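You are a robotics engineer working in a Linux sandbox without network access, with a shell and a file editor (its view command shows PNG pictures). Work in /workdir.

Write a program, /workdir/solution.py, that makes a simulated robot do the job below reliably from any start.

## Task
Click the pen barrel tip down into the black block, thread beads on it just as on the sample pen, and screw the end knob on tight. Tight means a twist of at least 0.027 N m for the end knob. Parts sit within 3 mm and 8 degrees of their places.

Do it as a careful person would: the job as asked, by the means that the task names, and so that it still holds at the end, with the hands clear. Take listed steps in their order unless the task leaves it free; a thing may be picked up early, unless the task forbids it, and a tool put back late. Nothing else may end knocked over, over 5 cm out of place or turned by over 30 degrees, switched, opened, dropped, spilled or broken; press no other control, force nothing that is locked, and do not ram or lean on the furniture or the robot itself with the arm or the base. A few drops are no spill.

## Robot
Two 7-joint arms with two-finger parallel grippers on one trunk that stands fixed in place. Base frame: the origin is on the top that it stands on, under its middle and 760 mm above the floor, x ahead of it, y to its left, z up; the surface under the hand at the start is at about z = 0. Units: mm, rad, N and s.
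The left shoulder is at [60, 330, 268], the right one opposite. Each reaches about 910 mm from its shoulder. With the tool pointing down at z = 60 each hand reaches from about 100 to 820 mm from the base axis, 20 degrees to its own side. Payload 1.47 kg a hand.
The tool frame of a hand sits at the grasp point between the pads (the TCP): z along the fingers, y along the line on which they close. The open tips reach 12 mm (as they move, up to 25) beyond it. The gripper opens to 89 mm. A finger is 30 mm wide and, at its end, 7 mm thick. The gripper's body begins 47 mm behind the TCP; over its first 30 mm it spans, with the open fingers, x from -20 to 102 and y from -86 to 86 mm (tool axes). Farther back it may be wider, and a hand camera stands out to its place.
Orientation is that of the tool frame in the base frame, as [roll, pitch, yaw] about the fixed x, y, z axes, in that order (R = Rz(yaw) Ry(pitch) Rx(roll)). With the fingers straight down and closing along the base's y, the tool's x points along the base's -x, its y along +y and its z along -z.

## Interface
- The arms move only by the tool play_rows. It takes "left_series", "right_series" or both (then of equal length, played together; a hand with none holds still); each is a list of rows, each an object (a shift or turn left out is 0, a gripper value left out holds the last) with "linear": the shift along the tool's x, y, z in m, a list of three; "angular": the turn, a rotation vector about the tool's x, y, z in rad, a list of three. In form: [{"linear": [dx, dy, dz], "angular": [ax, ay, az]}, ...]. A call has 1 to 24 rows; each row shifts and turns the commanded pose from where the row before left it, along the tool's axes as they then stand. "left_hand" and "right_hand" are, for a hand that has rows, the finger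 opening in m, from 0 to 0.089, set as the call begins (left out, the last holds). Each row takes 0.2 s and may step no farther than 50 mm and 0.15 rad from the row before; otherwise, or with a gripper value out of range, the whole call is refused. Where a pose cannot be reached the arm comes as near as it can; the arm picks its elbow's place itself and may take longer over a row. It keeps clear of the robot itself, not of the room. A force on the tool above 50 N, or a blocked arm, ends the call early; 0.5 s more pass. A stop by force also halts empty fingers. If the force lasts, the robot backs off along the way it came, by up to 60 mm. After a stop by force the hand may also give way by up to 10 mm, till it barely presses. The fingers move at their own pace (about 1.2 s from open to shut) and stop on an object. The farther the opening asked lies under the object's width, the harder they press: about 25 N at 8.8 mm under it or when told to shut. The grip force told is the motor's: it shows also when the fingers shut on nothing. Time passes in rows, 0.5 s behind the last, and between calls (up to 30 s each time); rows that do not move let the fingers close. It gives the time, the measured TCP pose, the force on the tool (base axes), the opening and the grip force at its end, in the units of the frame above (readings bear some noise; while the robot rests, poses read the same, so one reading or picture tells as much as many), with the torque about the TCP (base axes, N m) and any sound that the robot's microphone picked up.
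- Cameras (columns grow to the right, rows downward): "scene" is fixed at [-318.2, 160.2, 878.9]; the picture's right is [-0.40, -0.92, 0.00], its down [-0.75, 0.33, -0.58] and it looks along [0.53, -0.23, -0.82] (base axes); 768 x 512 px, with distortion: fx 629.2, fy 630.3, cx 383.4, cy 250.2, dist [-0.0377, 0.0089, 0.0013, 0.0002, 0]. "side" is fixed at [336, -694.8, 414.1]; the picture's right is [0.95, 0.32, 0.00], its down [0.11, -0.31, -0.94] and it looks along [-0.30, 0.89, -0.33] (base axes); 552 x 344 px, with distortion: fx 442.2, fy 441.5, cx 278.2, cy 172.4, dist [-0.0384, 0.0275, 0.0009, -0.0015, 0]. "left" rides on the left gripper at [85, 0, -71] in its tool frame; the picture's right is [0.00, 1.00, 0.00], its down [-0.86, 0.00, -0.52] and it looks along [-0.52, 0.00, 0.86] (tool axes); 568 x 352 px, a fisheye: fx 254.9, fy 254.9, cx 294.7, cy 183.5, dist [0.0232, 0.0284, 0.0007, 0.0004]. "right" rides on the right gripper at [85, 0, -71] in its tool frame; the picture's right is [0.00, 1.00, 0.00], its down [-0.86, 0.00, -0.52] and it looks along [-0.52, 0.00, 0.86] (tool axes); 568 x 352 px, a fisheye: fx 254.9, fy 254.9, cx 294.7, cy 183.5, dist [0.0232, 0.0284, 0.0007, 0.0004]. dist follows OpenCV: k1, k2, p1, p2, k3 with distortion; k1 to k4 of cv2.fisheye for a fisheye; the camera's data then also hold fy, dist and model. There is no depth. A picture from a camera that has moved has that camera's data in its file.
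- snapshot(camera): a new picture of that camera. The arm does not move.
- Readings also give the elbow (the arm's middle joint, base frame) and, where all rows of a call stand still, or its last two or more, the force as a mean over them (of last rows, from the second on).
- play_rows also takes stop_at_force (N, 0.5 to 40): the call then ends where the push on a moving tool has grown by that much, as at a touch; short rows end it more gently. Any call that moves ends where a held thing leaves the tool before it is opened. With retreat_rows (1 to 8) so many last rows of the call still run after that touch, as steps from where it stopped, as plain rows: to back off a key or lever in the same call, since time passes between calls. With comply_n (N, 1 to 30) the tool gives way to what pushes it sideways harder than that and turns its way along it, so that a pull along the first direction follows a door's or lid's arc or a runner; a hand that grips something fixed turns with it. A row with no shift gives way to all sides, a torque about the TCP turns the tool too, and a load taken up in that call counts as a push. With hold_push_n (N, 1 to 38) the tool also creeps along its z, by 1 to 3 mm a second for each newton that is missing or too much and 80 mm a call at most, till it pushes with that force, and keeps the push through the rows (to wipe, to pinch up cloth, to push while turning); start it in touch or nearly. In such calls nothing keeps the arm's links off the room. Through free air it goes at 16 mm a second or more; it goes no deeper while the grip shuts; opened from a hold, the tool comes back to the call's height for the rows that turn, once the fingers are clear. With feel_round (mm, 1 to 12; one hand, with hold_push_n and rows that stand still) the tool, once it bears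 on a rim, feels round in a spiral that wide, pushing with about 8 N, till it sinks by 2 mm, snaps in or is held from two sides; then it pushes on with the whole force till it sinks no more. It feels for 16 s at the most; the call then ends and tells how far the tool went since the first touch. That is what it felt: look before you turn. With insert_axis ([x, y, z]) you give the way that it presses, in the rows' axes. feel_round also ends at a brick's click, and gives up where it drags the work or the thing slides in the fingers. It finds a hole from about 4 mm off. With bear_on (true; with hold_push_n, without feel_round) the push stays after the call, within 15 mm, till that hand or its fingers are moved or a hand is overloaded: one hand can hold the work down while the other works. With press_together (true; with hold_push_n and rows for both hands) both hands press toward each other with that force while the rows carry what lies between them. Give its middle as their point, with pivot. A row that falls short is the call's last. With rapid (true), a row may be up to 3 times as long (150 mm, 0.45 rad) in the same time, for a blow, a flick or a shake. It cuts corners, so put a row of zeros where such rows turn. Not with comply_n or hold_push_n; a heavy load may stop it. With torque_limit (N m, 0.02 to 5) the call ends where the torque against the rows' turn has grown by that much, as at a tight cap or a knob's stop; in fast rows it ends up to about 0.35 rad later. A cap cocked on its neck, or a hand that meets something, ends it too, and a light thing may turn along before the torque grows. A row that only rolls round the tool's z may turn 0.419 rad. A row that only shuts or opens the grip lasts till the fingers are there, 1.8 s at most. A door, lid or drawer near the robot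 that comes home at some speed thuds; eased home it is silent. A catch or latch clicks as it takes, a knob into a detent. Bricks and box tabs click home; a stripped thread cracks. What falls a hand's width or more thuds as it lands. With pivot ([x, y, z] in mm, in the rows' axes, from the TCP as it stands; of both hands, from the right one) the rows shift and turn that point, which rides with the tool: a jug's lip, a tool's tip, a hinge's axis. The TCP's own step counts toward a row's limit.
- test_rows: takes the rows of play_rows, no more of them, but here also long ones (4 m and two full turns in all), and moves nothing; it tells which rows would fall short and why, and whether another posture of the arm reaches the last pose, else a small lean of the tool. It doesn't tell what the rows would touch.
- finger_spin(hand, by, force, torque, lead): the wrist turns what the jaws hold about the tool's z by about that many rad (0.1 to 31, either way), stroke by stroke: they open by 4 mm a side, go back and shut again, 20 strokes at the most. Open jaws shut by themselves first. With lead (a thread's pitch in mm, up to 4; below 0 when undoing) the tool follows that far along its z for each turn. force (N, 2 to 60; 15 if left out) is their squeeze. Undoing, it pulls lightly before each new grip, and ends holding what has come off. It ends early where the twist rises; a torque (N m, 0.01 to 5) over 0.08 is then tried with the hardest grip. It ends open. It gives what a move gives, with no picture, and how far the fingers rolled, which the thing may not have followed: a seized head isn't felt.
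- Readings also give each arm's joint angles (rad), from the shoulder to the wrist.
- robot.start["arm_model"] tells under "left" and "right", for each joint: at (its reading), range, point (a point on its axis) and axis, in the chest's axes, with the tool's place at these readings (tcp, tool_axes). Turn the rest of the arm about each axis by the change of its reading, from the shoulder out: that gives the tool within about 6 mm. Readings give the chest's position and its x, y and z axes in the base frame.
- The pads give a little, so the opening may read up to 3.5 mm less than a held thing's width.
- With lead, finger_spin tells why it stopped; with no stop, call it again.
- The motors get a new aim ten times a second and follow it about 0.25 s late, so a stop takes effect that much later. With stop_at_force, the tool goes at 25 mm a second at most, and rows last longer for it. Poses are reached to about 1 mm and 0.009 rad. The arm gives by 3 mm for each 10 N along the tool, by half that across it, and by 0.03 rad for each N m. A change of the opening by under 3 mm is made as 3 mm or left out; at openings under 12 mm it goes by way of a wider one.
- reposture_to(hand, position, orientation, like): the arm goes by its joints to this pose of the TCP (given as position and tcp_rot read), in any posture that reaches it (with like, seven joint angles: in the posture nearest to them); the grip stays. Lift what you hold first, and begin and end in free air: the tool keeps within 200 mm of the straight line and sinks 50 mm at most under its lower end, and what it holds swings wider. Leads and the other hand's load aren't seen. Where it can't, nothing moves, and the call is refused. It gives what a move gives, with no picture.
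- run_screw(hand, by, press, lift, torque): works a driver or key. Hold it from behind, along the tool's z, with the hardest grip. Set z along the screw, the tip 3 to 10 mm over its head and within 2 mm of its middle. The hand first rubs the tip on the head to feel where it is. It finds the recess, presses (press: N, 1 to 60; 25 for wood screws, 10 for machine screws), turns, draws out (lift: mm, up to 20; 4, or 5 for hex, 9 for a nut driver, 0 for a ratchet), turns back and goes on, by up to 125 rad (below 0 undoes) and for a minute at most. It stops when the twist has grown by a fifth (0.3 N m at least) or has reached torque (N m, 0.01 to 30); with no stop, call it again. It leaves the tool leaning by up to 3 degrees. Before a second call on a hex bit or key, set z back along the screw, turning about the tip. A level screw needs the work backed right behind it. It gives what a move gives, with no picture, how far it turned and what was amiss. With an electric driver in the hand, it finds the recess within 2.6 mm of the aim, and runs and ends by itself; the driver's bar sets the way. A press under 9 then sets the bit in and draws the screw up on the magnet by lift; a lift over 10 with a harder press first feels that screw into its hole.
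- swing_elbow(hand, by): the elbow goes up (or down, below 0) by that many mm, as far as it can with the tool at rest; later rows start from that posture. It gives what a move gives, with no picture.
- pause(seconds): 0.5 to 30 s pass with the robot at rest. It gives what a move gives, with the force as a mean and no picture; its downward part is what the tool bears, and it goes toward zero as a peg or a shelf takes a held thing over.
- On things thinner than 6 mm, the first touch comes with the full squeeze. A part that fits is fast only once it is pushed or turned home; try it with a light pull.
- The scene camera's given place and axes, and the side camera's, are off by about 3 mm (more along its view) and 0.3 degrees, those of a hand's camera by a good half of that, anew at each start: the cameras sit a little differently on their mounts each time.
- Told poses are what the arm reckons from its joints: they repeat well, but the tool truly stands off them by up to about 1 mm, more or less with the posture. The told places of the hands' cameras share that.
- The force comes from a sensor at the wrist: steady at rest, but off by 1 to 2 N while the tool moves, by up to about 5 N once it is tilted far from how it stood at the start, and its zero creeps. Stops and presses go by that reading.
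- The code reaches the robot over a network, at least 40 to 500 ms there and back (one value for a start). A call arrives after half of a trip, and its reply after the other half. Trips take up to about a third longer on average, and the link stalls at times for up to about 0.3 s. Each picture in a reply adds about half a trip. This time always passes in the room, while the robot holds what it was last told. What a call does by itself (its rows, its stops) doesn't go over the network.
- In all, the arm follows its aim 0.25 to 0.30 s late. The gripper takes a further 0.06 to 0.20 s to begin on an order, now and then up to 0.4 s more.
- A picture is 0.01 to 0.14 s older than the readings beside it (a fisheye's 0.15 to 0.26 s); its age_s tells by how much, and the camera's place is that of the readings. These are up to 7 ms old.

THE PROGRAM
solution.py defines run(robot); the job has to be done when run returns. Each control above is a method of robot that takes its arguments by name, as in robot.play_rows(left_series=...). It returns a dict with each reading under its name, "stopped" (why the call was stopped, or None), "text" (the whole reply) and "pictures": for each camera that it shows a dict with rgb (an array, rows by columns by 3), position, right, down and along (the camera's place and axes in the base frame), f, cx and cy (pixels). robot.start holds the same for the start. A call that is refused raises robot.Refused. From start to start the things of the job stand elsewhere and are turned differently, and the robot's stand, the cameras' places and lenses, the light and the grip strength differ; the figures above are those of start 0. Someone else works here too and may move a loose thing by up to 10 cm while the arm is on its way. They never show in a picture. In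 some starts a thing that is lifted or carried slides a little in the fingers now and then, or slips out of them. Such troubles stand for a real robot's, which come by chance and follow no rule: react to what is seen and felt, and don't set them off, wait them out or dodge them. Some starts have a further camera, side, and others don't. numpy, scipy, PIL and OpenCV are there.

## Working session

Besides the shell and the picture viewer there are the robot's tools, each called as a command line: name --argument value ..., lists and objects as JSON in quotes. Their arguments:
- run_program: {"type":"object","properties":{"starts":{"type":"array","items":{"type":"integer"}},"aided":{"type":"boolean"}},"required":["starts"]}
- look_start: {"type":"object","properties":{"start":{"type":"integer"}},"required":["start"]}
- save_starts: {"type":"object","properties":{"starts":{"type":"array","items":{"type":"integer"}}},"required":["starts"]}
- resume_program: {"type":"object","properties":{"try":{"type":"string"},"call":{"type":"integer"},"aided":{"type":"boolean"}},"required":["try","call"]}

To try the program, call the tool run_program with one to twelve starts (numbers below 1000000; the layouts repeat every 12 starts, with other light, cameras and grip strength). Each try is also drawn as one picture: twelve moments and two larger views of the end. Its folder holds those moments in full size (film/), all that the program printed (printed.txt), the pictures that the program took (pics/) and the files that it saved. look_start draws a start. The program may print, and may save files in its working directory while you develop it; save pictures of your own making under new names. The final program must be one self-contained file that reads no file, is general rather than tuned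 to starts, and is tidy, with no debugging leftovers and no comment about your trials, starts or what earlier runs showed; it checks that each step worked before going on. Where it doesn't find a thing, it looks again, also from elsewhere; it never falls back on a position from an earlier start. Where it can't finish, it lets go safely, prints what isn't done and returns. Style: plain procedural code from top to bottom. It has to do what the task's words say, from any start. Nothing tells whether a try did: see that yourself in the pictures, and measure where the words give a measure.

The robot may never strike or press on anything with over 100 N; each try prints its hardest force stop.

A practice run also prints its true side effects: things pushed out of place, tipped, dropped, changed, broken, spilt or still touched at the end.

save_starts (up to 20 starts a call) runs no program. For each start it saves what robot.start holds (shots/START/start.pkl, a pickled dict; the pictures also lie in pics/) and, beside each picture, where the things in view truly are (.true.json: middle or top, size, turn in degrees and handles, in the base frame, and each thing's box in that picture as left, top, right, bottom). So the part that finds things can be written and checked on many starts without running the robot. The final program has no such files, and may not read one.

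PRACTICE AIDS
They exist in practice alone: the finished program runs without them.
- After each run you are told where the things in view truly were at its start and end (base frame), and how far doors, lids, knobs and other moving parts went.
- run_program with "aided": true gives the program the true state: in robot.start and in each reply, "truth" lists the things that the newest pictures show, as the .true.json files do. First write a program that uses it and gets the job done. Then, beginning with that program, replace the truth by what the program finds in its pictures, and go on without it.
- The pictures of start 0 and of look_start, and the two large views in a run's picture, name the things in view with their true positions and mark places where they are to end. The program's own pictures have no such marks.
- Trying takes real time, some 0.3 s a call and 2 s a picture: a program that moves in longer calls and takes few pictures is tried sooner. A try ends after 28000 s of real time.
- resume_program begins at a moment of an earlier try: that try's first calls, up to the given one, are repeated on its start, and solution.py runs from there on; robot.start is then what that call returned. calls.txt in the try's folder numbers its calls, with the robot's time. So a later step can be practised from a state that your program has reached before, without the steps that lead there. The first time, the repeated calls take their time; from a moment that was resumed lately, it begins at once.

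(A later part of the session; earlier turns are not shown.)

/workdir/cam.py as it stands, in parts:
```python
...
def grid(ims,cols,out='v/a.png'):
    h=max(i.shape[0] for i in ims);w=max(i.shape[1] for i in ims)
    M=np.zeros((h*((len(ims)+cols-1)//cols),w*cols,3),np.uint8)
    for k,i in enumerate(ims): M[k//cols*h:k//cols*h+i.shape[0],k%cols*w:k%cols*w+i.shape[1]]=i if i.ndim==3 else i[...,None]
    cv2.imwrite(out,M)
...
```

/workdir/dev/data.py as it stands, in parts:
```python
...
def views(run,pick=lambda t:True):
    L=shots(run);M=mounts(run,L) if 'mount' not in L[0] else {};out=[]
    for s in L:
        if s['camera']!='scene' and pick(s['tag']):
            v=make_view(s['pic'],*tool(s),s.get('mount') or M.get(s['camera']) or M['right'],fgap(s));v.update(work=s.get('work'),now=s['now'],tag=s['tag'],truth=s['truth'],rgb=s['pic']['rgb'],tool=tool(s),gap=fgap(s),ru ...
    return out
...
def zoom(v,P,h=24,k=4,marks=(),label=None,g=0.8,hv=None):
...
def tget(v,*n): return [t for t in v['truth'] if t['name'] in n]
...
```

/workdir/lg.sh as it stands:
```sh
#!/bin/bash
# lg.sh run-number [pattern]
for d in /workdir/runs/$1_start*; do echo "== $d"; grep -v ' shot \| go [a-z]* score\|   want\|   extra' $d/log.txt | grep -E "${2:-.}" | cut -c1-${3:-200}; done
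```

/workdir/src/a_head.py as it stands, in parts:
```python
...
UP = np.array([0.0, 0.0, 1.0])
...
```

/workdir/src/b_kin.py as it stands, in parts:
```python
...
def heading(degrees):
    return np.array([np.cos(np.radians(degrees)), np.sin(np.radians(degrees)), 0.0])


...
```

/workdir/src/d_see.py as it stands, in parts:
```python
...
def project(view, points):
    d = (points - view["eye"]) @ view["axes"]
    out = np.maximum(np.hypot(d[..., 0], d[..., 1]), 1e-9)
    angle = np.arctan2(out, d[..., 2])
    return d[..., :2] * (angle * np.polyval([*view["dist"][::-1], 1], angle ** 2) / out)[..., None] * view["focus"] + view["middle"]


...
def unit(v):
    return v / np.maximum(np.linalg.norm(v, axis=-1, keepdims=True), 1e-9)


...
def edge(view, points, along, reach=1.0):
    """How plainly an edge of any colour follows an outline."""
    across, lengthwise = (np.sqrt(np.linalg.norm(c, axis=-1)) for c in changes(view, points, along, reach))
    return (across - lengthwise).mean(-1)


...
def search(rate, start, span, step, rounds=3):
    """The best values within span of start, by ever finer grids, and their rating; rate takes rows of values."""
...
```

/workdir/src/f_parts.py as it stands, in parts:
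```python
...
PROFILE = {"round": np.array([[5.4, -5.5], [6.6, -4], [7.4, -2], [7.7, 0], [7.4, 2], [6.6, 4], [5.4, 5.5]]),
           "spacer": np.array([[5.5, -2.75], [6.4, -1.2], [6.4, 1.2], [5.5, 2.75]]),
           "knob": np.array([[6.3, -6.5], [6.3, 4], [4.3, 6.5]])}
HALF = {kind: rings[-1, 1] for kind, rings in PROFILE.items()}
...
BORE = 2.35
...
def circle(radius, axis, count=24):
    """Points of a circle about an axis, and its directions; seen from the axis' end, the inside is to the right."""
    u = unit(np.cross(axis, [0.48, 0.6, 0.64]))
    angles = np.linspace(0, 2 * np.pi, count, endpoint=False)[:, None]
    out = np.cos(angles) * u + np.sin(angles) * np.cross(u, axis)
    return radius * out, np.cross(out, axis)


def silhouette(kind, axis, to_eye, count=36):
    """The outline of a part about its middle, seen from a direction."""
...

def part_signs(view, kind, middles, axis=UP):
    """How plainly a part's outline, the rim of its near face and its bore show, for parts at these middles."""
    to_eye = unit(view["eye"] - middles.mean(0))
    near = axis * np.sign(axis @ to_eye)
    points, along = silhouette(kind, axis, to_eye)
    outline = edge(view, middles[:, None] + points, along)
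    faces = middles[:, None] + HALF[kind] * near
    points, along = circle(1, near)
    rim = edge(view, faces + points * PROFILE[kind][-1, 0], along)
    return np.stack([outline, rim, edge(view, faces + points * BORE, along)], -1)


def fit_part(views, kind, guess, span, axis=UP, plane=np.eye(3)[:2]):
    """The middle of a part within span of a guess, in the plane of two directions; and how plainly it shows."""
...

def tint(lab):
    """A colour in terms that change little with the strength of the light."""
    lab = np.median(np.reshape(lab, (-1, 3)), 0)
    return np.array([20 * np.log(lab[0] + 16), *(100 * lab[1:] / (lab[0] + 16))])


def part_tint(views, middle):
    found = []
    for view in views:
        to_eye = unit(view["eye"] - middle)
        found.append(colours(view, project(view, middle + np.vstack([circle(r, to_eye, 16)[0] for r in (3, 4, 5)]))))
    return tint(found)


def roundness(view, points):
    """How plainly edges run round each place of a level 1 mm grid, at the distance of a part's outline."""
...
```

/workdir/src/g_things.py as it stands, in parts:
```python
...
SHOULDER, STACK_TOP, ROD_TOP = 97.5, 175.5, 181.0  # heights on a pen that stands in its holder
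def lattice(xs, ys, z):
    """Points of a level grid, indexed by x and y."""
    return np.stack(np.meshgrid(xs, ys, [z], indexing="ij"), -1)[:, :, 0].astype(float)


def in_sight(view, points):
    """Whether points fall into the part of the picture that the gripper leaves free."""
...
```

```bash
cd /workdir && ./lg.sh 029 'EXP knob|pull' 150 | awk '/==/{print;next} /EXP/{printf "\n r=%s d=%s:",$5,"";next} {printf " %s",($3=="None"?"free":"CAUGHT")}' | tail -14; echo; for s in 143 147; do grep -v 'shot\|  want\|EXP' runs/029_start$s/log.txt | awk '$1>370 || /CRASH|File/' | cut -c1-175 | head -42; echo; done
```

```text
 r=0 d=: free CAUGHT== /workdir/runs/029_start142

 r=2.50 d=: free CAUGHT
 r=1.80 d=: CAUGHT CAUGHT
 r=1.20 d=: free CAUGHT
 r=0.60 d=: CAUGHT CAUGHT
 r=0 d=: CAUGHT CAUGHT== /workdir/runs/029_start143
== /workdir/runs/029_start145

 r=2.50 d=: free free CAUGHT
 r=1.80 d=: CAUGHT CAUGHT
 r=1.20 d=: CAUGHT CAUGHT
 r=0.60 d=: free CAUGHT
 r=0 d=: free CAUGHT== /workdir/runs/029_start147

 370.3 aim spacer [ 2.84  0.   23.15] 3.54 TRUE space [166.0, 13.0, 201.0] off [0.3 0.3 0.7] tilt 1 tip [-1.1   0.55  0.  ] 2.79
 379.3 go right score 30 az 0
 381.7 aim spacer [ 2.9   0.   23.15] 3.59 TRUE space [164.0, 12.0, 202.0] off [0.9 0.6 0.5] tilt 1 tip [-0.15 -0.8   0.  ] 3.34
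 390.8 go right score 30 az 0
 393.2 aim spacer [ 2.84  0.   23.15] 3.70 TRUE space [164.0, 11.0, 201.0] off [0.3 0.2 0.6] tilt 0 tip [-1.  -0.7  0. ] 3.42
 402.2 go right score 30 az 0
 404.6 aim spacer [ 2.84  0.   23.15] 3.71 TRUE space [163.0, 11.0, 201.0] off [0.7 0.2 0.8] tilt 0 tip [-0.05 -0.4   0.  ] 2.94
 412.9 go right score 30 az 0
 415.4 aim spacer [ 2.84 -0.06 23.15] 3.65 TRUE space [164.0, 10.0, 201.0] off [0.5 0.3 0.9] tilt 0 tip [0.6  0.65 0.  ] 3.12
 423.8 go right score 30 az 0
 426.2 aim spacer [ 2.84  0.06 23.15] 3.56 TRUE space [163.0, 11.0, 201.0] off [0.6 1.2 0.7] tilt 1 tip [0.35 1.65 0.  ] 2.75
 453.4 go right score 30 az 0
 455.9 aim spacer [ 2.84 -0.06 23.15] 3.54 TRUE space [165.0, 12.0, 202.0] off [0.2 0.2 0.7] tilt 0 tip [-0.8 -1.1  0. ] 3.37
 483.7 go right score 30 az 0
 486.2 aim spacer [ 2.84  0.   23.15] 3.57 TRUE space [163.0, 11.0, 202.0] off [0.7 0.7 0.5] tilt 0 tip [ 0.65 -0.05  0.  ] 3.12
 494.7 thread spacer depth 29.40 of 30 11.90
 497.6 on? spacer 2.88 [90.  1. 25.] [81. 23. 73.] TRUE space [164.0, 11.0, 112.0] off [ 0.1  0.8 -0.8] tilt 0
 501.0 fetch knob [ 26.76 231.63   6.  ] attempt 0
 501.0 bring out right (20, 11.5) [ 26.76 231.63   6.  ] [array([ 29.43, 203.76,   6.  ]), array([ 33.5, 170. ,   6. ]), array([ 11.71, 150.25,   6.  ])]
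 510.4 go right score 21 az -60
 510.4 unreachable right hand would fall short: row 3 (row 3: the arm would meet the robot's body; short by 7.0 mm and 0.0 rad; another posture of the arm reaches the la
 512.6 go right score 21 az -60
 512.6 unreachable right hand would fall short: row 3 (row 3: the arm would meet the robot's body; short by 9.0 mm and 0.0 rad; another posture of the arm reaches the la
 514.7 go right score 20 az -60
 514.7 unreachable right hand would fall short: row 3 (row 3: the arm would meet the robot's body; short by 9.0 mm and 0.0 rad; another posture of the arm reaches the la
 516.7 go right score 20 az -60
 516.7 unreachable right hand would fall short: row 3 (row 3: the arm would meet the robot's body; short by 9.0 mm and 0.0 rad; another posture of the arm reaches the la
 521.7 go right score 29 az -20
 529.3 go right score 29 az -50
 537.0 go right score 29 az 10
 542.5 mat [ 33.   170.     6.   -83.12] 4.19
 542.5   extra [ 83.11 112.22   6.  ] 3.11 [ 80.  59. -46.] least misfit 4.94
 542.5   extra [ 73.33 195.89   6.  ] 2.97 [83. 48. 73.] least misfit 4.98
 542.5   extra [-16.51 227.51   6.  ] 2.90 [86. 12. 56.] least misfit 4.24
 542.5   extra [-11.94 185.88   6.  ] 2.63 [88. 42. 11.] least misfit 3.12
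 542.5   extra [ -2.18 102.47   6.  ] 2.69 [91.  2.  4.] least misfit 2.08
 542.5   extra [ 78.22 154.11   6.  ] 1.85 [85.  5. 13.] least misfit 1.97
 542.5   extra [ 31.07 191.     6.  ] 0.80 [86.  5. 14.] least misfit 1.49
 542.5 fetch knob [ 26.19 232.41   6.  ] attempt 1
 542.5 bring out right (20, 11.5) [ 26.19 232.41   6.  ] [array([ 28.93, 203.76,   6.  ]), array([ 33., 170.,   6.]), array([ 11.21, 150.25,   6.  ])]
 553.2 go right score 20 az -55
 553.2 unreachable right hand would fall short: row 3 (row 3: the arm would meet the robot's body; short by 12.0 mm and 0.0 rad; another posture of the arm reaches the l

 370.6 go right score 29 az 0
 372.9 aim spacer [-7.65 -0.06 23.25] 3.72 TRUE space [103.0, -63.0, 202.0] off [-0.1  0.2  0.5] tilt 0 tip [-0.3  0.8  0. ] 2.42
 381.8 go right score 30 az 0
 384.2 aim spacer [-7.72 -0.06 23.25] 3.61 TRUE space [103.0, -62.0, 201.0] off [ 0.6 -0.6  0.2] tilt 0 tip [0.9  0.15 0.  ] 2.86
 393.1 go right score 30 az 0
 395.5 aim spacer [-7.65 -0.06 23.25] 3.71 TRUE space [104.0, -62.0, 201.0] off [ 0.6 -0.2  0.3] tilt 0 tip [-0.9  -0.45  0.  ] 2.74
 404.4 go right score 30 az 0
 406.9 aim spacer [-7.72 -0.13 23.25] 3.67 TRUE space [103.0, -63.0, 201.0] off [ 0.3  0.6 -0.1] tilt 0 tip [-1.95  0.9   0.  ] 2.82
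 415.9 go right score 30 az 0
 418.2 aim spacer [-7.65  0.   23.25] 3.76 TRUE space [102.0, -61.0, 201.0] off [-0.2 -0.5  0.2] tilt 0 tip [-0.4  -0.45  0.  ] 2.94
 426.5 go right score 30 az 0
 429.0 aim spacer [-7.65 -0.06 23.25] 3.67 TRUE space [101.0, -62.0, 201.0] off [0.3 0.2 0.2] tilt 0 tip [0.2  0.85 0.  ] 2.96
 451.3 go right score 30 az 0
 453.7 aim spacer [-7.65  0.   23.25] 3.73 TRUE space [101.0, -61.0, 201.0] off [ 0.2 -0.   0.1] tilt 0 tip [2.   1.55 0.  ] 2.70
 479.7 go right score 30 az 0
 482.1 aim spacer [-7.72  0.   23.25] 3.66 TRUE space [104.0, -59.0, 202.0] off [-0.  -0.2  0.2] tilt 0 tip [-1.8 -1.8  0. ] 2.91
 490.4 thread spacer depth 30.10 of 30 12.80
 493.4 on? spacer 2.70 [90. -3. 27.] [81. 16. 72.] TRUE space [102.0, -61.0, 112.0] off [ 0.5  1.3 -1.2] tilt 0
 496.7 fetch knob [ 20.45 218.73   6.  ] attempt 0
 496.7 bring out right (12, 11) [ 20.45 218.73   6.  ] [array([ 19.37, 189.5 ,   6.  ]), array([ 19. , 155.5,   6. ]), array([ -5.18, 138.76,   6.  ])]
 504.0 go right score 28 az -60
 506.7 near knob [ 0.27 -0.75  0.  ] [2.6  2.24 1.87] [70.  1. 14.] misfit 1.71 TRUE round [20.0, 219.0, 12.0] off [ 0.7 -1.   0.5] tilt 0
 517.5 grip 15.70 [ 9.7  -0.   20.61] floor 0.03
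 526.0 go right score 29 az -20
 533.6 go right score 29 az -50
 541.3 go right score 29 az 10
 546.8 mat [ 20.5  155.5    6.   -90.62] 4.26
 546.8   extra [62.29 91.71  6.  ] 3.23 [ 79.  52. -53.] least misfit 5.15
 546.8   extra [ 63.94 175.61   6.  ] 3.34 [83. 40. 68.] least misfit 4.89
 546.8   extra [-21.26 218.89   6.  ] 2.99 [84.  7. 63.] least misfit 4.84
 546.8   extra [-22.21 176.8    6.  ] 2.96 [87. 39.  6.] least misfit 3.16
 546.8   extra [-23.31  92.97   6.  ] 3.29 [91. -1.  2.] least misfit 3.00
 546.8   extra [ 63.39 133.72   6.  ] 2.34 [87. -1.  6.] least misfit 2.22
 546.8   extra [ 20.98 176.96   6.  ] 1.03 [86.  0. 12.] least misfit 1.01
 546.8   extra [-31.75 229.62   6.  ] 0.71 [88. -2. 11.] least misfit 2.71
 546.8   extra [134.05  30.71   0.  ] 0.84 [91.  9. 39.] least misfit 2.68
 546.8 fetch knob [ 21.5  218.38   6.  ] attempt 1
 551.9 go right score 10 az -55
 551.9 tight 9.59 9
 551.9 unreachable right hand would fall short: row 1, 2 (row 1: the arm would meet the other arm; short by 167.0 mm and 0.0 rad; another posture of the arm reaches the 
 551.9 bring out right (-45, -13) [ 21.5  218.38   6.  ] [array([ 32.5 , 155.37,   6.  ]), array([  8.32, 138.63,   6.  ]), array([-27.68, 139.02,   6.  ])]
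 566.7 go right score 27 az 5
```

```bash
cd /workdir && ./lg.sh 029 'DROP|END' 500 | sed 's/\.0//g'
```

```text
== /workdir/runs/029_start140
 547.1 DROP knob [120.4  56.4 272.7] to [1329  25.55 268.98] thud
 565.9 DROP round [128.3  43.2 272.2] to [137.67   9.13 266.63] thud, thud
 583.7 DROP spacer [104.8  86.5 274.7] to [118.49  59.39 271.93] thud
 704.7 DROP round [120.8  48.2 257.2] to [1353  14.51 262.97] thud
 770.2 DROP spacer [116.6  30.8 266.6] to [134.95   9.21 265.92] thud
 789 DROP round [ 28.4 138.5 278.3] to [ 64.11 105.78 276.29] thud
 813.1 DROP spacer [ 75.2  95.7 266.9] to [106.97  539 2652] thud
 908.7 DROP round [ 57.  132.2 279.6] to [ 78.46 104.39 2756] thud
 988.5 END [('round', [138, 4, 105], 1), ('space', [66, 73, 6], 127), ('round', [8, 74, 13], 90), ('space', [125, 25, 54], 90), ('round', [41, 6, 51], 0), ('space', [107, 113, 5], 45), ('round', [67, 113, 12], 0), ('space', [138, 4, 113], 1), ('round', [53, 132, 12], 0), ('end k', [139, 24, 54], 88)]
== /workdir/runs/029_start141
 520.1 DROP knob [132.2  85.4 282.9] to [148.42  52.47 278.92] thud, thud
 543.3 DROP round [117.  151.1 286.9] to [1371 110.68 287.88] thud
 565.1 DROP spacer [ 53.6  81.7 278.5] to [ 83.45  66.   2761] thud
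 641.6 DROP round [131.7  61.  262.7] to [154.86  20.32 263.95] thud
 889.5 DROP round [ 47.6 137.1 283.1] to [ 83.65 103.27 282.53] thud
 911.8 DROP spacer [ 33.5 167.1 272.5] to [ 72.97 124.2  266.29] thud
 932.5 DROP round [157.3  20.5 270. ] to [165.75   0.26 266.74] thud
1020.3 END [('round', [167, -5, 105], 1), ('space', [37, 160, 9], 0), ('round', [142, 121, 7], 127), ('space', [78, 26, 3], 0), ('round', [131, 46, 6], 0), ('space', [103, 147, 9], 0), ('round', [81, 99, 12], 0), ('space', [167, -5, 113], 1), ('round', [162, 15, 54], 0), ('end k', [145, 88, 8], 129)]
== /workdir/runs/029_start142
 531.9 DROP knob [ 85.  122.9 279.6] to [104.92  86.18 278.39] thud
 551.9 DROP round [139.4  26.5 290.2] to [143.39 -147 271.81] thud, thud
 637.9 DROP spacer [ 92.8 107.6 255.4] to [105.12  73.65 247.82] thud
 662.7 DROP round [127.4  17.7 265.6] to [142.99 -22.93 266.3 ] thud
 780 DROP spacer [ 92.6  33.5 183.5] to [123.95   6.75 199.87] thud
 799.2 DROP round [ 68.7  86.8 244.9] to [103.5   46.1  246.89] thud
 817.2 DROP spacer [ 58.   83.2 278.8] to [ 82.69  60.62 2769] thud
1089.6 END [('round', [143, -23, 104], 1), ('space', [143, -23, 112], 1), ('round', [370, 624, 6], 180), ('space', [86, 13, 3], 180), ('round', [121, 2, 54], 0), ('space', [68, 100, 9], 0), ('round', [75, 73, 6], 180), ('space', [122, 128, 3], 0), ('round', [89, 106, 12], 0), ('end k', [123, 83, 6], 88)]
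== /workdir/runs/029_start143
== /workdir/runs/029_start145
 595.6 DROP knob [107.   51.3 271. ] to [105.19  21.52 266.63] thud, thud, thud
 615.6 DROP round [112.6  61.8 273.4] to [107.14  27.14 268.57] thud
 710.7 DROP spacer [ 57.   86.6 277.7] to [ 712  69.51 273.87] thud
 853.3 DROP round [ 84.6 125.8 257.4] to [ 928  88.33 2545] thud
1027.1 DROP round [ 59.4 129.2 255.3] to [ 74.58  94.37 248.76] thud
1134.1 DROP spacer [ 80.1 107.3 256.5] to [ 90.45  71.65 255.66] thud
1376.1 END [('round', [104, 17, 104], 0), ('space', [80, 90, 9], 0), ('round', [134, 134, 14], 90), ('space', [166, 42, 6], 90), ('round', [111, 66, 7], 90), ('space', [131, 146, 9], 0), ('round', [87, 113, 12], 180), ('space', [104, 17, 112], 0), ('round', [163, 151, 6], 180), ('end k', [120, 139, 13], 0)]
== /workdir/runs/029_start147
```

```bash
cd /workdir && grep -v 'shot\|  want\|EXP\|  extra' runs/029_start147/log.txt | awk '$1>546 || /CRASH|File/' | cut -c1-215 | head -22; tail -12 runs/029_start147/calls.txt | tr '\n' ';'; echo; ./lg.sh 029 'unreach' 130 | cut -c8-130 | sed 's/right hand would fall short//' | sort | uniq -c | sort -rn | head -20;  ./lg.sh 029 'tight' 130 | awk '/tight/{printf "%d ",$3}'
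```

```text
 546.8 mat [ 20.5  155.5    6.   -90.62] 4.26
 546.8 fetch knob [ 21.5  218.38   6.  ] attempt 1
 551.9 go right score 10 az -55
 551.9 tight 9.59 9
 551.9 unreachable right hand would fall short: row 1, 2 (row 1: the arm would meet the other arm; short by 167.0 mm and 0.0 rad; another posture of the arm reaches the 
 551.9 bring out right (-45, -13) [ 21.5  218.38   6.  ] [array([ 32.5 , 155.37,   6.  ]), array([  8.32, 138.63,   6.  ]), array([-27.68, 139.02,   6.  ])]
 566.7 go right score 27 az 5
 569.5 near knob [ 0.15 -0.54  0.  ] [1.11 1.04 1.18] [67.  2. 15.] misfit 1.21 TRUE round [20.0, 219.0, 12.0] off [ 1.7 -1.2  0.5] tilt 0
 580.6 grip 15.90 [-10.13   0.    22.24] floor 0.02
CRASH Traceback (most recent call last):
  File "solution.py", line 1477, in run
    try: (globals().get('trial') or real_run)(robot)
         ~~~~~~~~~~~~~~~~~~~~~~~~~~~~~~~~~~~~^^^^^^^
  File "solution.py", line 1501, in trial
    held=fetch(robot,wanted[-1:])
  File "solution.py", line 1259, in fetch
    survey(robot, attempt)
    ~~~~~~^^^^^^^^^^^^^^^^
  File "solution.py", line 962, in survey
    raise Trouble("the hand cannot get over the mat")
<run_path>.Trouble: the hand cannot get over the mat
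322 571.1 s pause;323 571.5 s snapshot;324 573.1 s play_rows;325 574.4 s play_rows;326 576.4 s play_rows;327 577.6 s play_rows;328 578.7 s play_rows;329 580.6 s play_rows;330 582.0 s play_rows;331 583.3 s play_rows;332 585.4 s play_rows;333 586.6 s play_rows;
      8 unreachable : row 2, 3 (row 2: the arm would meet the robot's body; short by 21.0 mm and 0.0 rad
      5 unreachable : row 2, 3 (row 2: the arm would meet the robot's body; short by 20.0 mm and 0.0 rad
      4 unreachable : row 2, 3 (row 2: the arm would meet the robot's body; short by 26.0 mm and 0.0 rad
      3 unreachable : row 3 (row 3: the arm would meet the robot's body; short by 9.0 mm and 0.0 rad; an
      3 unreachable : row 3 (row 3: the arm would meet the robot's body; short by 6.0 mm and 0.0 rad; an
      3 unreachable : row 2, 3 (row 2: the arm would meet the robot's body; short by 22.0 mm and 0.0 rad
      3 unreachable : row 1, 2 (row 1: the arm would meet the other arm; short by 158.0 mm and 0.0 rad; 
      2 unreachable : row 3 (row 3: the arm would meet the robot's body; short by 7.0 mm and 0.0 rad; an
      2 unreachable : row 3 (row 3: the arm would meet the robot's body; short by 12.0 mm and 0.0 rad; a
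      2 unreachable : row 3 (row 3: the arm would meet the robot's body; short by 11.0 mm and 0.0 rad; a
      2 unreachable : row 2, 3 (row 2: the arm would meet the robot's body; short by 8.0 mm and 0.0 rad;
      2 unreachable : row 2 (row 2: the arm would meet the robot's body; short by 24.0 mm and 0.0 rad; n
      2 unreachable : row 1, 2 (row 1: the arm would meet the other arm; short by 138.0 mm and 0.0 rad; 
      1 unreachable left hand would fall short: row 2, 3 (row 2: the arm would meet the robot's body; short by 8.0 mm and 0.0 rad; 
      1 unreachable left hand would fall short: row 2, 3 (row 2: the arm would meet the robot's body; short by 11.0 mm and 0.0 rad;
      1 unreachable : row 3 (row 3: the arm would meet the robot's body; short by 17.0 mm and 0.0 rad; a
      1 unreachable : row 3 (row 3: the arm would meet the robot's body; short by 14.0 mm and 0.0 rad; a
      1 unreachable : row 3 (row 3: the arm would meet the robot's body; short by 13.0 mm and 0.0 rad; a
      1 unreachable : row 2, 3 (row 2: the arm would meet the robot's body; short by 7.0 mm and 0.0 rad;
      1 unreachable : row 2, 3 (row 2: the arm would meet the robot's body; short by 6.0 mm and 0.0 rad;
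5 9 9 9 9 11 11 10 10 18 11 12 12 12 12 14 17 15 13 11 17 17 19 17 17 17 17 14 14 14 14 14 14 14 9 17 17 17 17 16 9 
```

```bash
cd /workdir && cat > v/t.py <<'E'
exec(open('/workdir/dev/data.py').read())
ims=[]
for run in ('029_start143','029_start147','029_start140'):
    V=views(run,lambda t:t=='survey')
    for i in ([0,3] if run[-1]!='0' else [0]):
        S=V[i:i+3];k=np.array(tget(S[0],'end knob')[0]['centre'])
        m,r=fit_part(S,'knob',k,3)
        print(run,i,r,[part_signs(v,'knob',m[None])[0] for v in S])
        ims+=[zoom(v,k,20,4) for v in S]
grid(ims,6)
E
python3 v/t.py
```

```text
029_start143 0 0.7202799253993564 [array([0.31, 0.3 , 0.21], dtype=float32), array([ 0.35,  0.44, -0.21], dtype=float32), array([0.73, 2.96, 1.3 ], dtype=float32)]
029_start143 3 0.7985182696849935 [array([ 0.52, -0.  ,  0.36], dtype=float32), array([0.63, 0.72, 0.66], dtype=float32), array([0.66, 2.86, 1.36], dtype=float32)]
029_start147 0 0.9314277387327617 [array([ 0.76,  0.25, -0.13], dtype=float32), array([ 0.28,  0.48, -0.2 ], dtype=float32), array([1.18, 3.21, 1.4 ], dtype=float32)]
029_start147 3 1.0261493060323927 [array([0.63, 0.13, 0.39], dtype=float32), array([0.88, 0.43, 0.35], dtype=float32), array([0.97, 3.73, 0.81], dtype=float32)]
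029_start140 0 1.140538387828403 [array([1.14, 1.48, 0.56], dtype=float32), array([0.92, 0.54, 0.23], dtype=float32), array([0.67, 2.8 , 1.11], dtype=float32)]
```

View /workdir/v/a.png

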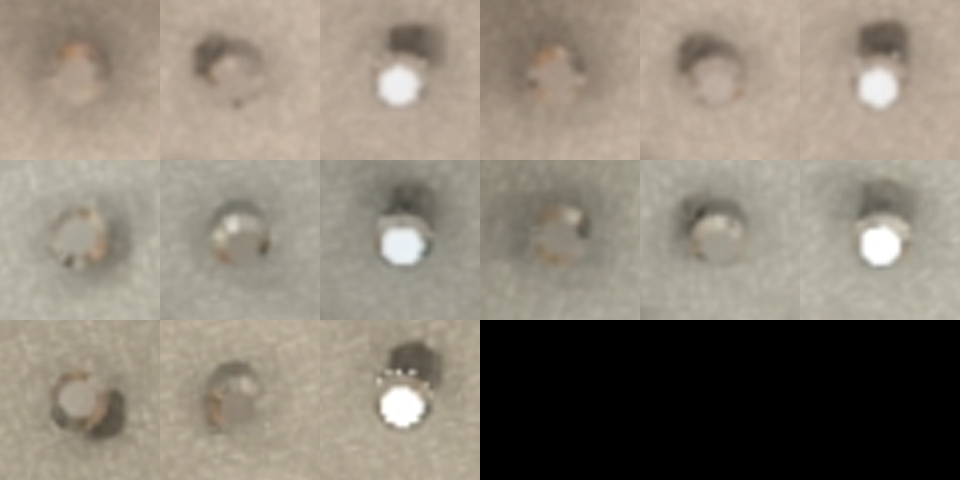

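```bash
cd /workdir && cat > v/t.py <<'E'
exec(open('/workdir/dev/data.py').read())
ims=[]
for run in ('029_start140','029_start141','029_start142','029_start145'):
    V=views(run,lambda t:t=='wide')
    T={}
    for v in V:
        for t in tget(v,'round bead','spacer bead','end knob'): T[tuple(t['centre'])]=t
    for c,t in T.items():
        if 10<t['tilt']<170:
            c=np.array(c);S=sorted([v for v in V if in_sight(v,c)],key=lambda v:np.linalg.norm(project(v,c)-v['middle']+[0,60]))[:3]
            ims+=[zoom(v,c,17,4,label='%s %d'%(t['name'][:3],t['tilt']) if i==0 else None) for i,v in enumerate(S)]
            ims+=[ims[-1]*0]*(3-len(S))
print(t)
grid(ims,9)
E
python3 v/t.py
```

```text
{'name': 'end knob', 'centre': [120.0, 139.0, 13.0], 'size': [13.0, 13.0, 13.0], 'yaw': 20.0, 'tilt': 0, 'foot_top_z': [6.0, 19.0]}
```

View /workdir/v/a.png

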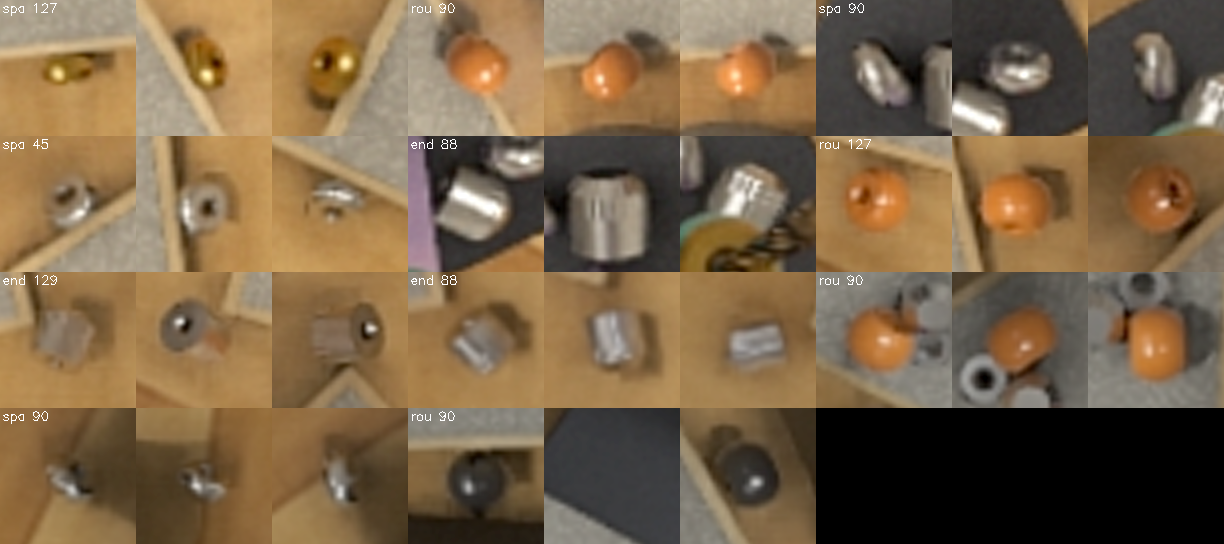

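```bash
cd /workdir && python3 - <<'E'
p='src/f_parts.py';s=open(p).read()
old=s[s.index("def part_signs"):s.index("def tint(")]
new='''def part_rating(view, kind, middles, axis):
    """How plainly a part's outline, the rim of its near face and its bore show, for parts at these middles."""
    to_eye = unit(view["eye"] - middles.mean(0))
    upper = axis @ to_eye > 0
    points, along = silhouette(kind, axis, to_eye)
    outline = edge(view, middles[:, None] + points, along)
    radius, height = PROFILE[kind][-1 if upper else 0]
    faces = middles[:, None] + height * axis
    points, along = circle(1, axis)
    rim = edge(view, faces + points * radius, along)
    bore = rim if kind == "knob" and upper else edge(view, faces + points * BORE, along)
    return (2 * outline + rim + bore) / 4


def fit_part(views, kind, guess, span, axis=UP, plane=np.eye(3)[:2]):
    """The middle of a part within span of a guess, in the plane of two directions; and how plainly it shows."""
    step = min(np.linalg.norm(view["eye"] - guess) / view["focus"][0] for view in views)
    offset, rating = search(lambda offsets: np.mean([part_rating(view, kind, guess + offsets @ plane, axis) for view in views], 0),
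                            [0, 0], span, step)
    return guess + offset @ plane, rating


def rest_height(kind, axis):
    """How high the middle of a part lies over its floor."""
    radius, height = PROFILE[kind].T
    return np.max(radius * np.hypot(axis[0], axis[1]) - height * axis[2])


def tilted(tilt, toward):
    return np.sin(np.radians(tilt)) * heading(toward) + np.cos(np.radians(tilt)) * UP


'''
s=s.replace(old,new)
open(p,'w').write(s)
E
cat > v/t.py <<'E'
exec(open('/workdir/dev/data.py').read())
K={'round bead':'round','spacer bead':'spacer','end knob':'knob'}
TILTS = {"round": (50, 90), "spacer": (50, 90), "knob": (90, 130, 180)}
ims=[]
for run in ('029_start140','029_start141','029_start142','029_start145'):
    V=views(run,lambda t:t=='wide')
    T={}
    for v in V:
        for t in tget(v,*K): T[tuple(t['centre'])]=t
    for c,t in T.items():
        c=np.array(c);kind=K[t['name']]
        if c[2]>100: continue
        S=sorted([v for v in V if in_sight(v,c)],key=lambda v:np.linalg.norm(project(v,c)-v['middle']+[0,60]))[:3]
        if len(S)<3: continue
        floor=min((0,6,48),key=lambda f:abs(f-t['foot_top_z'][0]));t0=time.time()
        R={}
        for tl in (0,)+TILTS[kind]:
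            R[tl]=max(((*fit_part(S,kind,np.array([*c[:2],floor+rest_height(kind,tilted(tl,a))]),3,tilted(tl,a)),a) for a in (range(0,360,20) if tl%180 else [0])),key=lambda f:f[1])
        b=max(R,key=lambda k:R[k][1])
        print(run[-3:],kind,c,'tilt',t['tilt'],'->',b,' '.join('%d:%.2f'%(k,f[1]) for k,f in R.items()),(R[b][0]-c).round(1),'%.1fs'%(time.time()-t0))
        if 10<t['tilt']<170:
            ax=tilted(b,R[b][2]);m=R[b][0]
            ims+=[zoom(v,c,17,4,label='%s %d>%d'%(t['name'][:3],t['tilt'],b) if i==0 else None,marks=[m+silhouette(kind,ax,unit(v['eye']-m))[0],m+circle(BORE,ax,10)[0]+ax*HALF[kind]*np.sign(ax@(v['eye']-m))]) for i,v in enumerate(S)]
grid(ims,9)
E
python3 v/t.py
```

```text
140 spacer [66. 73.  6.] tilt 127 -> 50 0:0.84 50:1.56 90:1.47 [-0.1 -0.8 -0. ] 0.7s
140 round [ 8. 74. 13.] tilt 90 -> 90 0:1.35 50:1.07 90:1.61 [-3.1 -3.4 -5.3] 0.7s
140 spacer [125.  25.  54.] tilt 90 -> 90 0:0.90 50:1.17 90:1.55 [-1.  -0.6  0.4] 0.7s
140 round [41.  6. 51.] tilt 0 -> 90 0:0.14 50:0.24 90:0.27 [0.2 2.9 4.7] 0.7s
140 spacer [107. 113.   5.] tilt 45 -> 50 0:1.22 50:1.31 90:1.10 [-0.7 -1.   1. ] 0.6s
140 round [ 67. 113.  12.] tilt 0 -> 0 0:2.67 50:1.66 90:1.72 [-0.5 -0.2 -0.5] 0.7s
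140 round [ 53. 132.  12.] tilt 0 -> 0 0:2.77 50:1.84 90:1.88 [ 0.  -0.3 -0.5] 0.7s
140 knob [139.  24.  54.] tilt 88 -> 90 0:1.31 90:1.55 130:1.30 180:1.40 [-0.3 -1.7  0.3] 0.7s
141 spacer [ 37. 160.   9.] tilt 0 -> 0 0:2.97 50:2.35 90:1.35 [ 0.5 -0.4 -0.2] 0.7s
141 round [142. 121.   7.] tilt 127 -> 90 0:1.33 50:1.52 90:1.54 [-0.9 -1.9  0.7] 0.6s
141 spacer [78. 26.  3.] tilt 0 -> 0 0:1.60 50:1.47 90:0.98 [ 0.1  1.2 -0.2] 0.7s
141 round [131.  46.   6.] tilt 0 -> 0 0:1.71 50:1.32 90:1.24 [-0.3  0.5 -0.5] 0.6s
141 spacer [103. 147.   9.] tilt 0 -> 0 0:0.99 50:0.84 90:0.83 [-0.8 -1.9 -0.2] 0.6s
141 round [81. 99. 12.] tilt 0 -> 0 0:2.28 50:1.50 90:1.54 [-0.8 -1.1 -0.5] 0.7s
141 round [162.  15.  54.] tilt 0 -> 0 0:2.09 50:1.53 90:1.33 [-0.4 -0.1 -0.5] 0.7s
141 knob [145.  88.   8.] tilt 129 -> 130 0:0.51 90:0.79 130:1.19 180:0.38 [ 0.2 -1.9 -0.5] 0.6s
142 spacer [86. 13.  3.] tilt 180 -> 90 0:1.09 50:1.08 90:1.40 [ 1.5 -1.   3.4] 0.7s
142 round [121.   2.  54.] tilt 0 -> 50 0:0.64 50:0.76 90:0.75 [0.5 1.4 1.7] 0.7s
142 spacer [ 68. 100.   9.] tilt 0 -> 0 0:1.59 50:1.47 90:0.92 [ 1.1  0.3 -0.2] 0.7s
142 round [75. 73.  6.] tilt 180 -> 0 0:1.95 50:1.53 90:1.33 [ 0.2 -0.1 -0.5] 0.6s
142 spacer [122. 128.   3.] tilt 0 -> 0 0:1.55 50:1.21 90:0.88 [ 0.9  0.5 -0.2] 0.7s
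142 round [ 89. 106.  12.] tilt 0 -> 0 0:2.34 50:1.78 90:1.76 [ 0.1  0.3 -0.5] 0.7s
142 knob [123.  83.   6.] tilt 88 -> 90 0:1.14 90:1.30 130:1.16 180:1.09 [3.7 2.2 0.3] 0.7s
145 spacer [80. 90.  9.] tilt 0 -> 0 0:3.26 50:2.34 90:1.27 [ 0.   0.  -0.2] 0.7s
145 round [134. 134.  14.] tilt 90 -> 90 0:1.67 50:1.67 90:2.69 [ 0.1 -0.9 -0.3] 0.6s
145 spacer [166.  42.   6.] tilt 90 -> 50 0:0.44 50:0.68 90:0.67 [-0.6  0.5 -0. ] 0.6s
145 round [111.  66.   7.] tilt 90 -> 90 0:0.99 50:1.06 90:1.08 [0.7 0.4 0.7] 0.7s
145 spacer [131. 146.   9.] tilt 0 -> 0 0:1.44 50:1.19 90:0.88 [-0.1 -0.1 -0.2] 0.6s
145 round [ 87. 113.  12.] tilt 180 -> 0 0:2.83 50:1.67 90:1.72 [ 0.1 -0.5 -0.5] 0.6s
145 round [163. 151.   6.] tilt 180 -> 0 0:2.51 50:1.89 90:1.89 [-0.2 -0.8 -0.5] 0.7s
145 knob [120. 139.  13.] tilt 0 -> 0 0:1.01 90:0.73 130:0.55 180:0.77 [ 0.4 -0.2 -0.5] 0.7s
```

View /workdir/v/a.png

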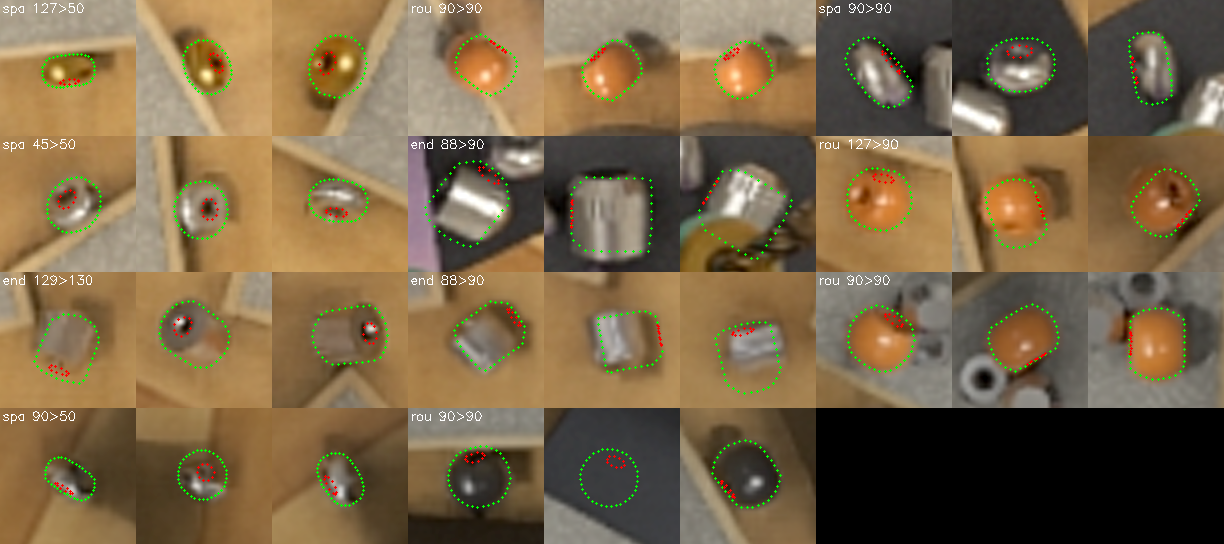

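```bash
cd /workdir && cat > v/t.py <<'E'
exec(open('/workdir/dev/data.py').read())
K={'round bead':'round','spacer bead':'spacer','end knob':'knob'}
order='round spacer round spacer round spacer round spacer round knob'.split()
rows=[]
runs=['027_start132','027_start134']+['029_start%d'%s for s in (140,141,142,143,145,147)]
for run in runs:
    V=views(run,lambda t:t in('bead_is_on',))
    for k,v in enumerate(V):
        tip=v['work']['tip']
        def R(i,n=None):
            lv=SHOULDER+sum(2*HALF[o] for o in order[:i])
            return fit_part([v],order[i],tip-(ROD_TOP-lv-HALF[order[i]])*UP,1.2)[1] if 0<=i<9 else np.nan
        rows.append((k,R(k-1),R(k),R(k+1)))
for r in sorted(rows): print(r[0],'prev %.2f this %.2f next %.2f'%r[1:])
print('bare felt / part, near look')
B=[];P={}
for run in runs+['023_start%d'%s for s in (102,103,104)][:0]:
    for v in views(run,lambda t:t=='grip_part'):
        pl,ax=v['tool'];T=tget(v,*K)
        t=min(T,key=lambda t:np.linalg.norm(pl+ax[:,2]*50-t['centre']));c=np.array(t['centre'])
        if t['tilt']>5 or abs(t['foot_top_z'][0]-6)>1: continue
        kind=K[t['name']];P.setdefault(kind,[]).append(fit_part([v],kind,c*[1,1,0]+(6+HALF[kind])*UP,5)[1])
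        B.append(fit_part([v],kind,c*[1,1,0]+(6+HALF[kind])*UP+21*unit(ax[:,0]*[1,1,0]),4)[1])
print(np.percentile(B,[10,50,80,90,100]));print({k:np.sort(p)[:7] for k,p in P.items()})
E
python3 v/t.py
```

```text
0 prev nan this 1.53 next 1.25
0 prev nan this 1.57 next 1.44
0 prev nan this 1.69 next 1.43
0 prev nan this 1.73 next 1.47
0 prev nan this 1.78 next 1.50
0 prev nan this 1.97 next 1.66
0 prev nan this 2.09 next 1.83
0 prev nan this 2.52 next 2.37
1 prev 1.43 this 3.28 next 0.99
1 prev 2.13 this 2.70 next -0.21
1 prev 2.38 this 2.88 next 0.92
1 prev 2.43 this 2.92 next 0.72
1 prev 2.57 this 3.21 next 0.99
1 prev 2.72 this 3.54 next 1.11
1 prev 2.97 this 3.76 next 1.19
1 prev 3.15 this 3.88 next 1.01
2 prev 0.76 this 1.83 next 1.61
2 prev 1.07 this 2.21 next 1.70
3 prev 1.89 this 3.01 next 0.78
3 prev 2.71 this 3.39 next 0.92
4 prev 0.88 this 2.47 next 2.12
4 prev 0.95 this 2.45 next 2.27
5 prev 2.16 this 2.77 next 0.82
6 prev 0.36 this 2.47 next 1.91
7 prev 2.07 this 2.54 next 0.69
8 prev 0.95 this 3.96 next nan
bare felt / part, near look
[0.19 0.28 0.38 0.51 1.43]
{'round': array([1.11, 1.67, 1.71, 1.72, 1.72, 1.76, 1.77], dtype=float32), 'spacer': array([0.92, 0.93, 0.96, 1.11, 1.13, 1.14, 1.16], dtype=float32), 'knob': array([0.69, 2.17, 2.18, 2.41, 2.44], dtype=float32)}
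```

```bash
cd /workdir && cat > v/t2.py <<'E'
exec(open('/workdir/dev/data.py').read())
TILTS = {"round": (50, 90), "spacer": (50, 90), "knob": (90, 130, 180)}
runs=['025_start120','025_start122','026_start132','026_start134','027_start132','027_start134']+['029_start%d'%s for s in (140,141,142,143,145,147)]
for run in runs:
    V=views(run,lambda t:t=='survey')
    for i in range(0,min(len(V)-2,9),3):
        S=V[i:i+3];T=tget(S[0],'end knob')
        if not T or T[0]['tilt']>5 or T[0]['centre'][2]>15: continue
        k=np.array(T[0]['centre'])*[1,1,0]+6*UP;S=[v for v in S if in_sight(v,k)]
        up={kind:fit_part(S,kind,k+HALF[kind]*UP,3)[1] for kind in PROFILE}
        tl={kind:max(fit_part(S,kind,k+rest_height(kind,tilted(t,a))*UP,3,tilted(t,a))[1] for t in TILTS[kind] for a in range(0,360,30)) for kind in PROFILE}
        rn=max(np.mean([roundness(v,lattice(k[0]+np.arange(-20,21),k[1]+np.arange(-20,21),6+h)) for v in S],0)[17:24,17:24].max() for h in (3,7))
        print(run[-3:],i,len(S),'up',np.array(list(up.values())),'tilted',np.array(list(tl.values())),'round %.2f'%rn,part_tint(S,k+6.5*UP).round())
E
python3 v/t2.py
```

```text
120 0 1 up [0.62 0.28 0.82] tilted [2.05 2.1  2.09] round 0.36 [82. 23. -7.]
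122 0 3 up [0.84 0.89 1.24] tilted [0.91 0.87 0.99] round 0.97 [83.  1.  8.]
132 0 3 up [0.92 0.85 1.45] tilted [0.91 1.03 0.95] round 0.92 [83.  3. 13.]
134 0 3 up [0.8  0.9  1.32] tilted [0.94 0.82 0.99] round 0.99 [84.  3. 15.]
132 0 3 up [0.83 0.78 1.31] tilted [0.89 0.82 0.88] round 0.96 [83.  4. 14.]
132 3 3 up [0.85 0.92 1.23] tilted [0.9  0.98 0.84] round 1.01 [83.  3. 14.]
132 6 3 up [0.72 0.84 1.07] tilted [0.75 0.86 0.77] round 0.90 [82.  4. 15.]
134 0 3 up [0.84 0.96 1.41] tilted [0.99 0.86 0.93] round 0.98 [84.  3. 15.]
134 3 3 up [1.09 1.26 2.06] tilted [1.09 1.22 1.16] round 1.47 [85.  3. 13.]
134 6 3 up [0.72 0.89 1.08] tilted [0.93 1.   0.85] round 0.94 [85.  3. 14.]
140 0 3 up [0.82 0.98 1.3 ] tilted [0.92 0.93 1.04] round 1.07 [85.  2. 16.]
141 0 3 up [0.76 0.89 1.26] tilted [0.94 0.9  0.82] round 0.91 [81.  5. 18.]
142 0 3 up [0.64 0.56 0.8 ] tilted [0.75 0.67 0.7 ] round 0.64 [80.  4. 13.]
142 3 3 up [0.99 1.03 1.55] tilted [0.9  0.96 1.09] round 1.09 [83.  3. 10.]
142 6 3 up [0.59 0.56 0.65] tilted [0.71 0.65 0.71] round 0.72 [81.  4. 13.]
143 0 3 up [0.62 0.69 0.87] tilted [0.68 0.74 0.74] round 0.79 [87.  5. 15.]
143 3 3 up [0.64 0.78 0.91] tilted [0.82 0.83 0.73] round 0.80 [86.  6. 14.]
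143 6 3 up [0.85 0.82 1.04] tilted [0.81 0.91 0.85] round 0.97 [84.  6. 16.]
145 0 3 up [0.9  0.86 1.51] tilted [1.   0.97 0.94] round 1.04 [83.  0.  7.]
145 3 3 up [1.12 1.2  2.04] tilted [1.13 1.17 1.13] round 1.30 [84.  0.  7.]
145 6 3 up [0.93 1.06 1.62] tilted [0.87 1.1  0.92] round 1.19 [81.  0.  9.]
147 0 3 up [0.79 0.89 1.09] tilted [0.95 0.97 0.87] round 1.02 [87. -1. 12.]
147 3 3 up [0.78 0.86 1.13] tilted [0.9  1.01 0.98] round 0.94 [86.  0. 12.]
```

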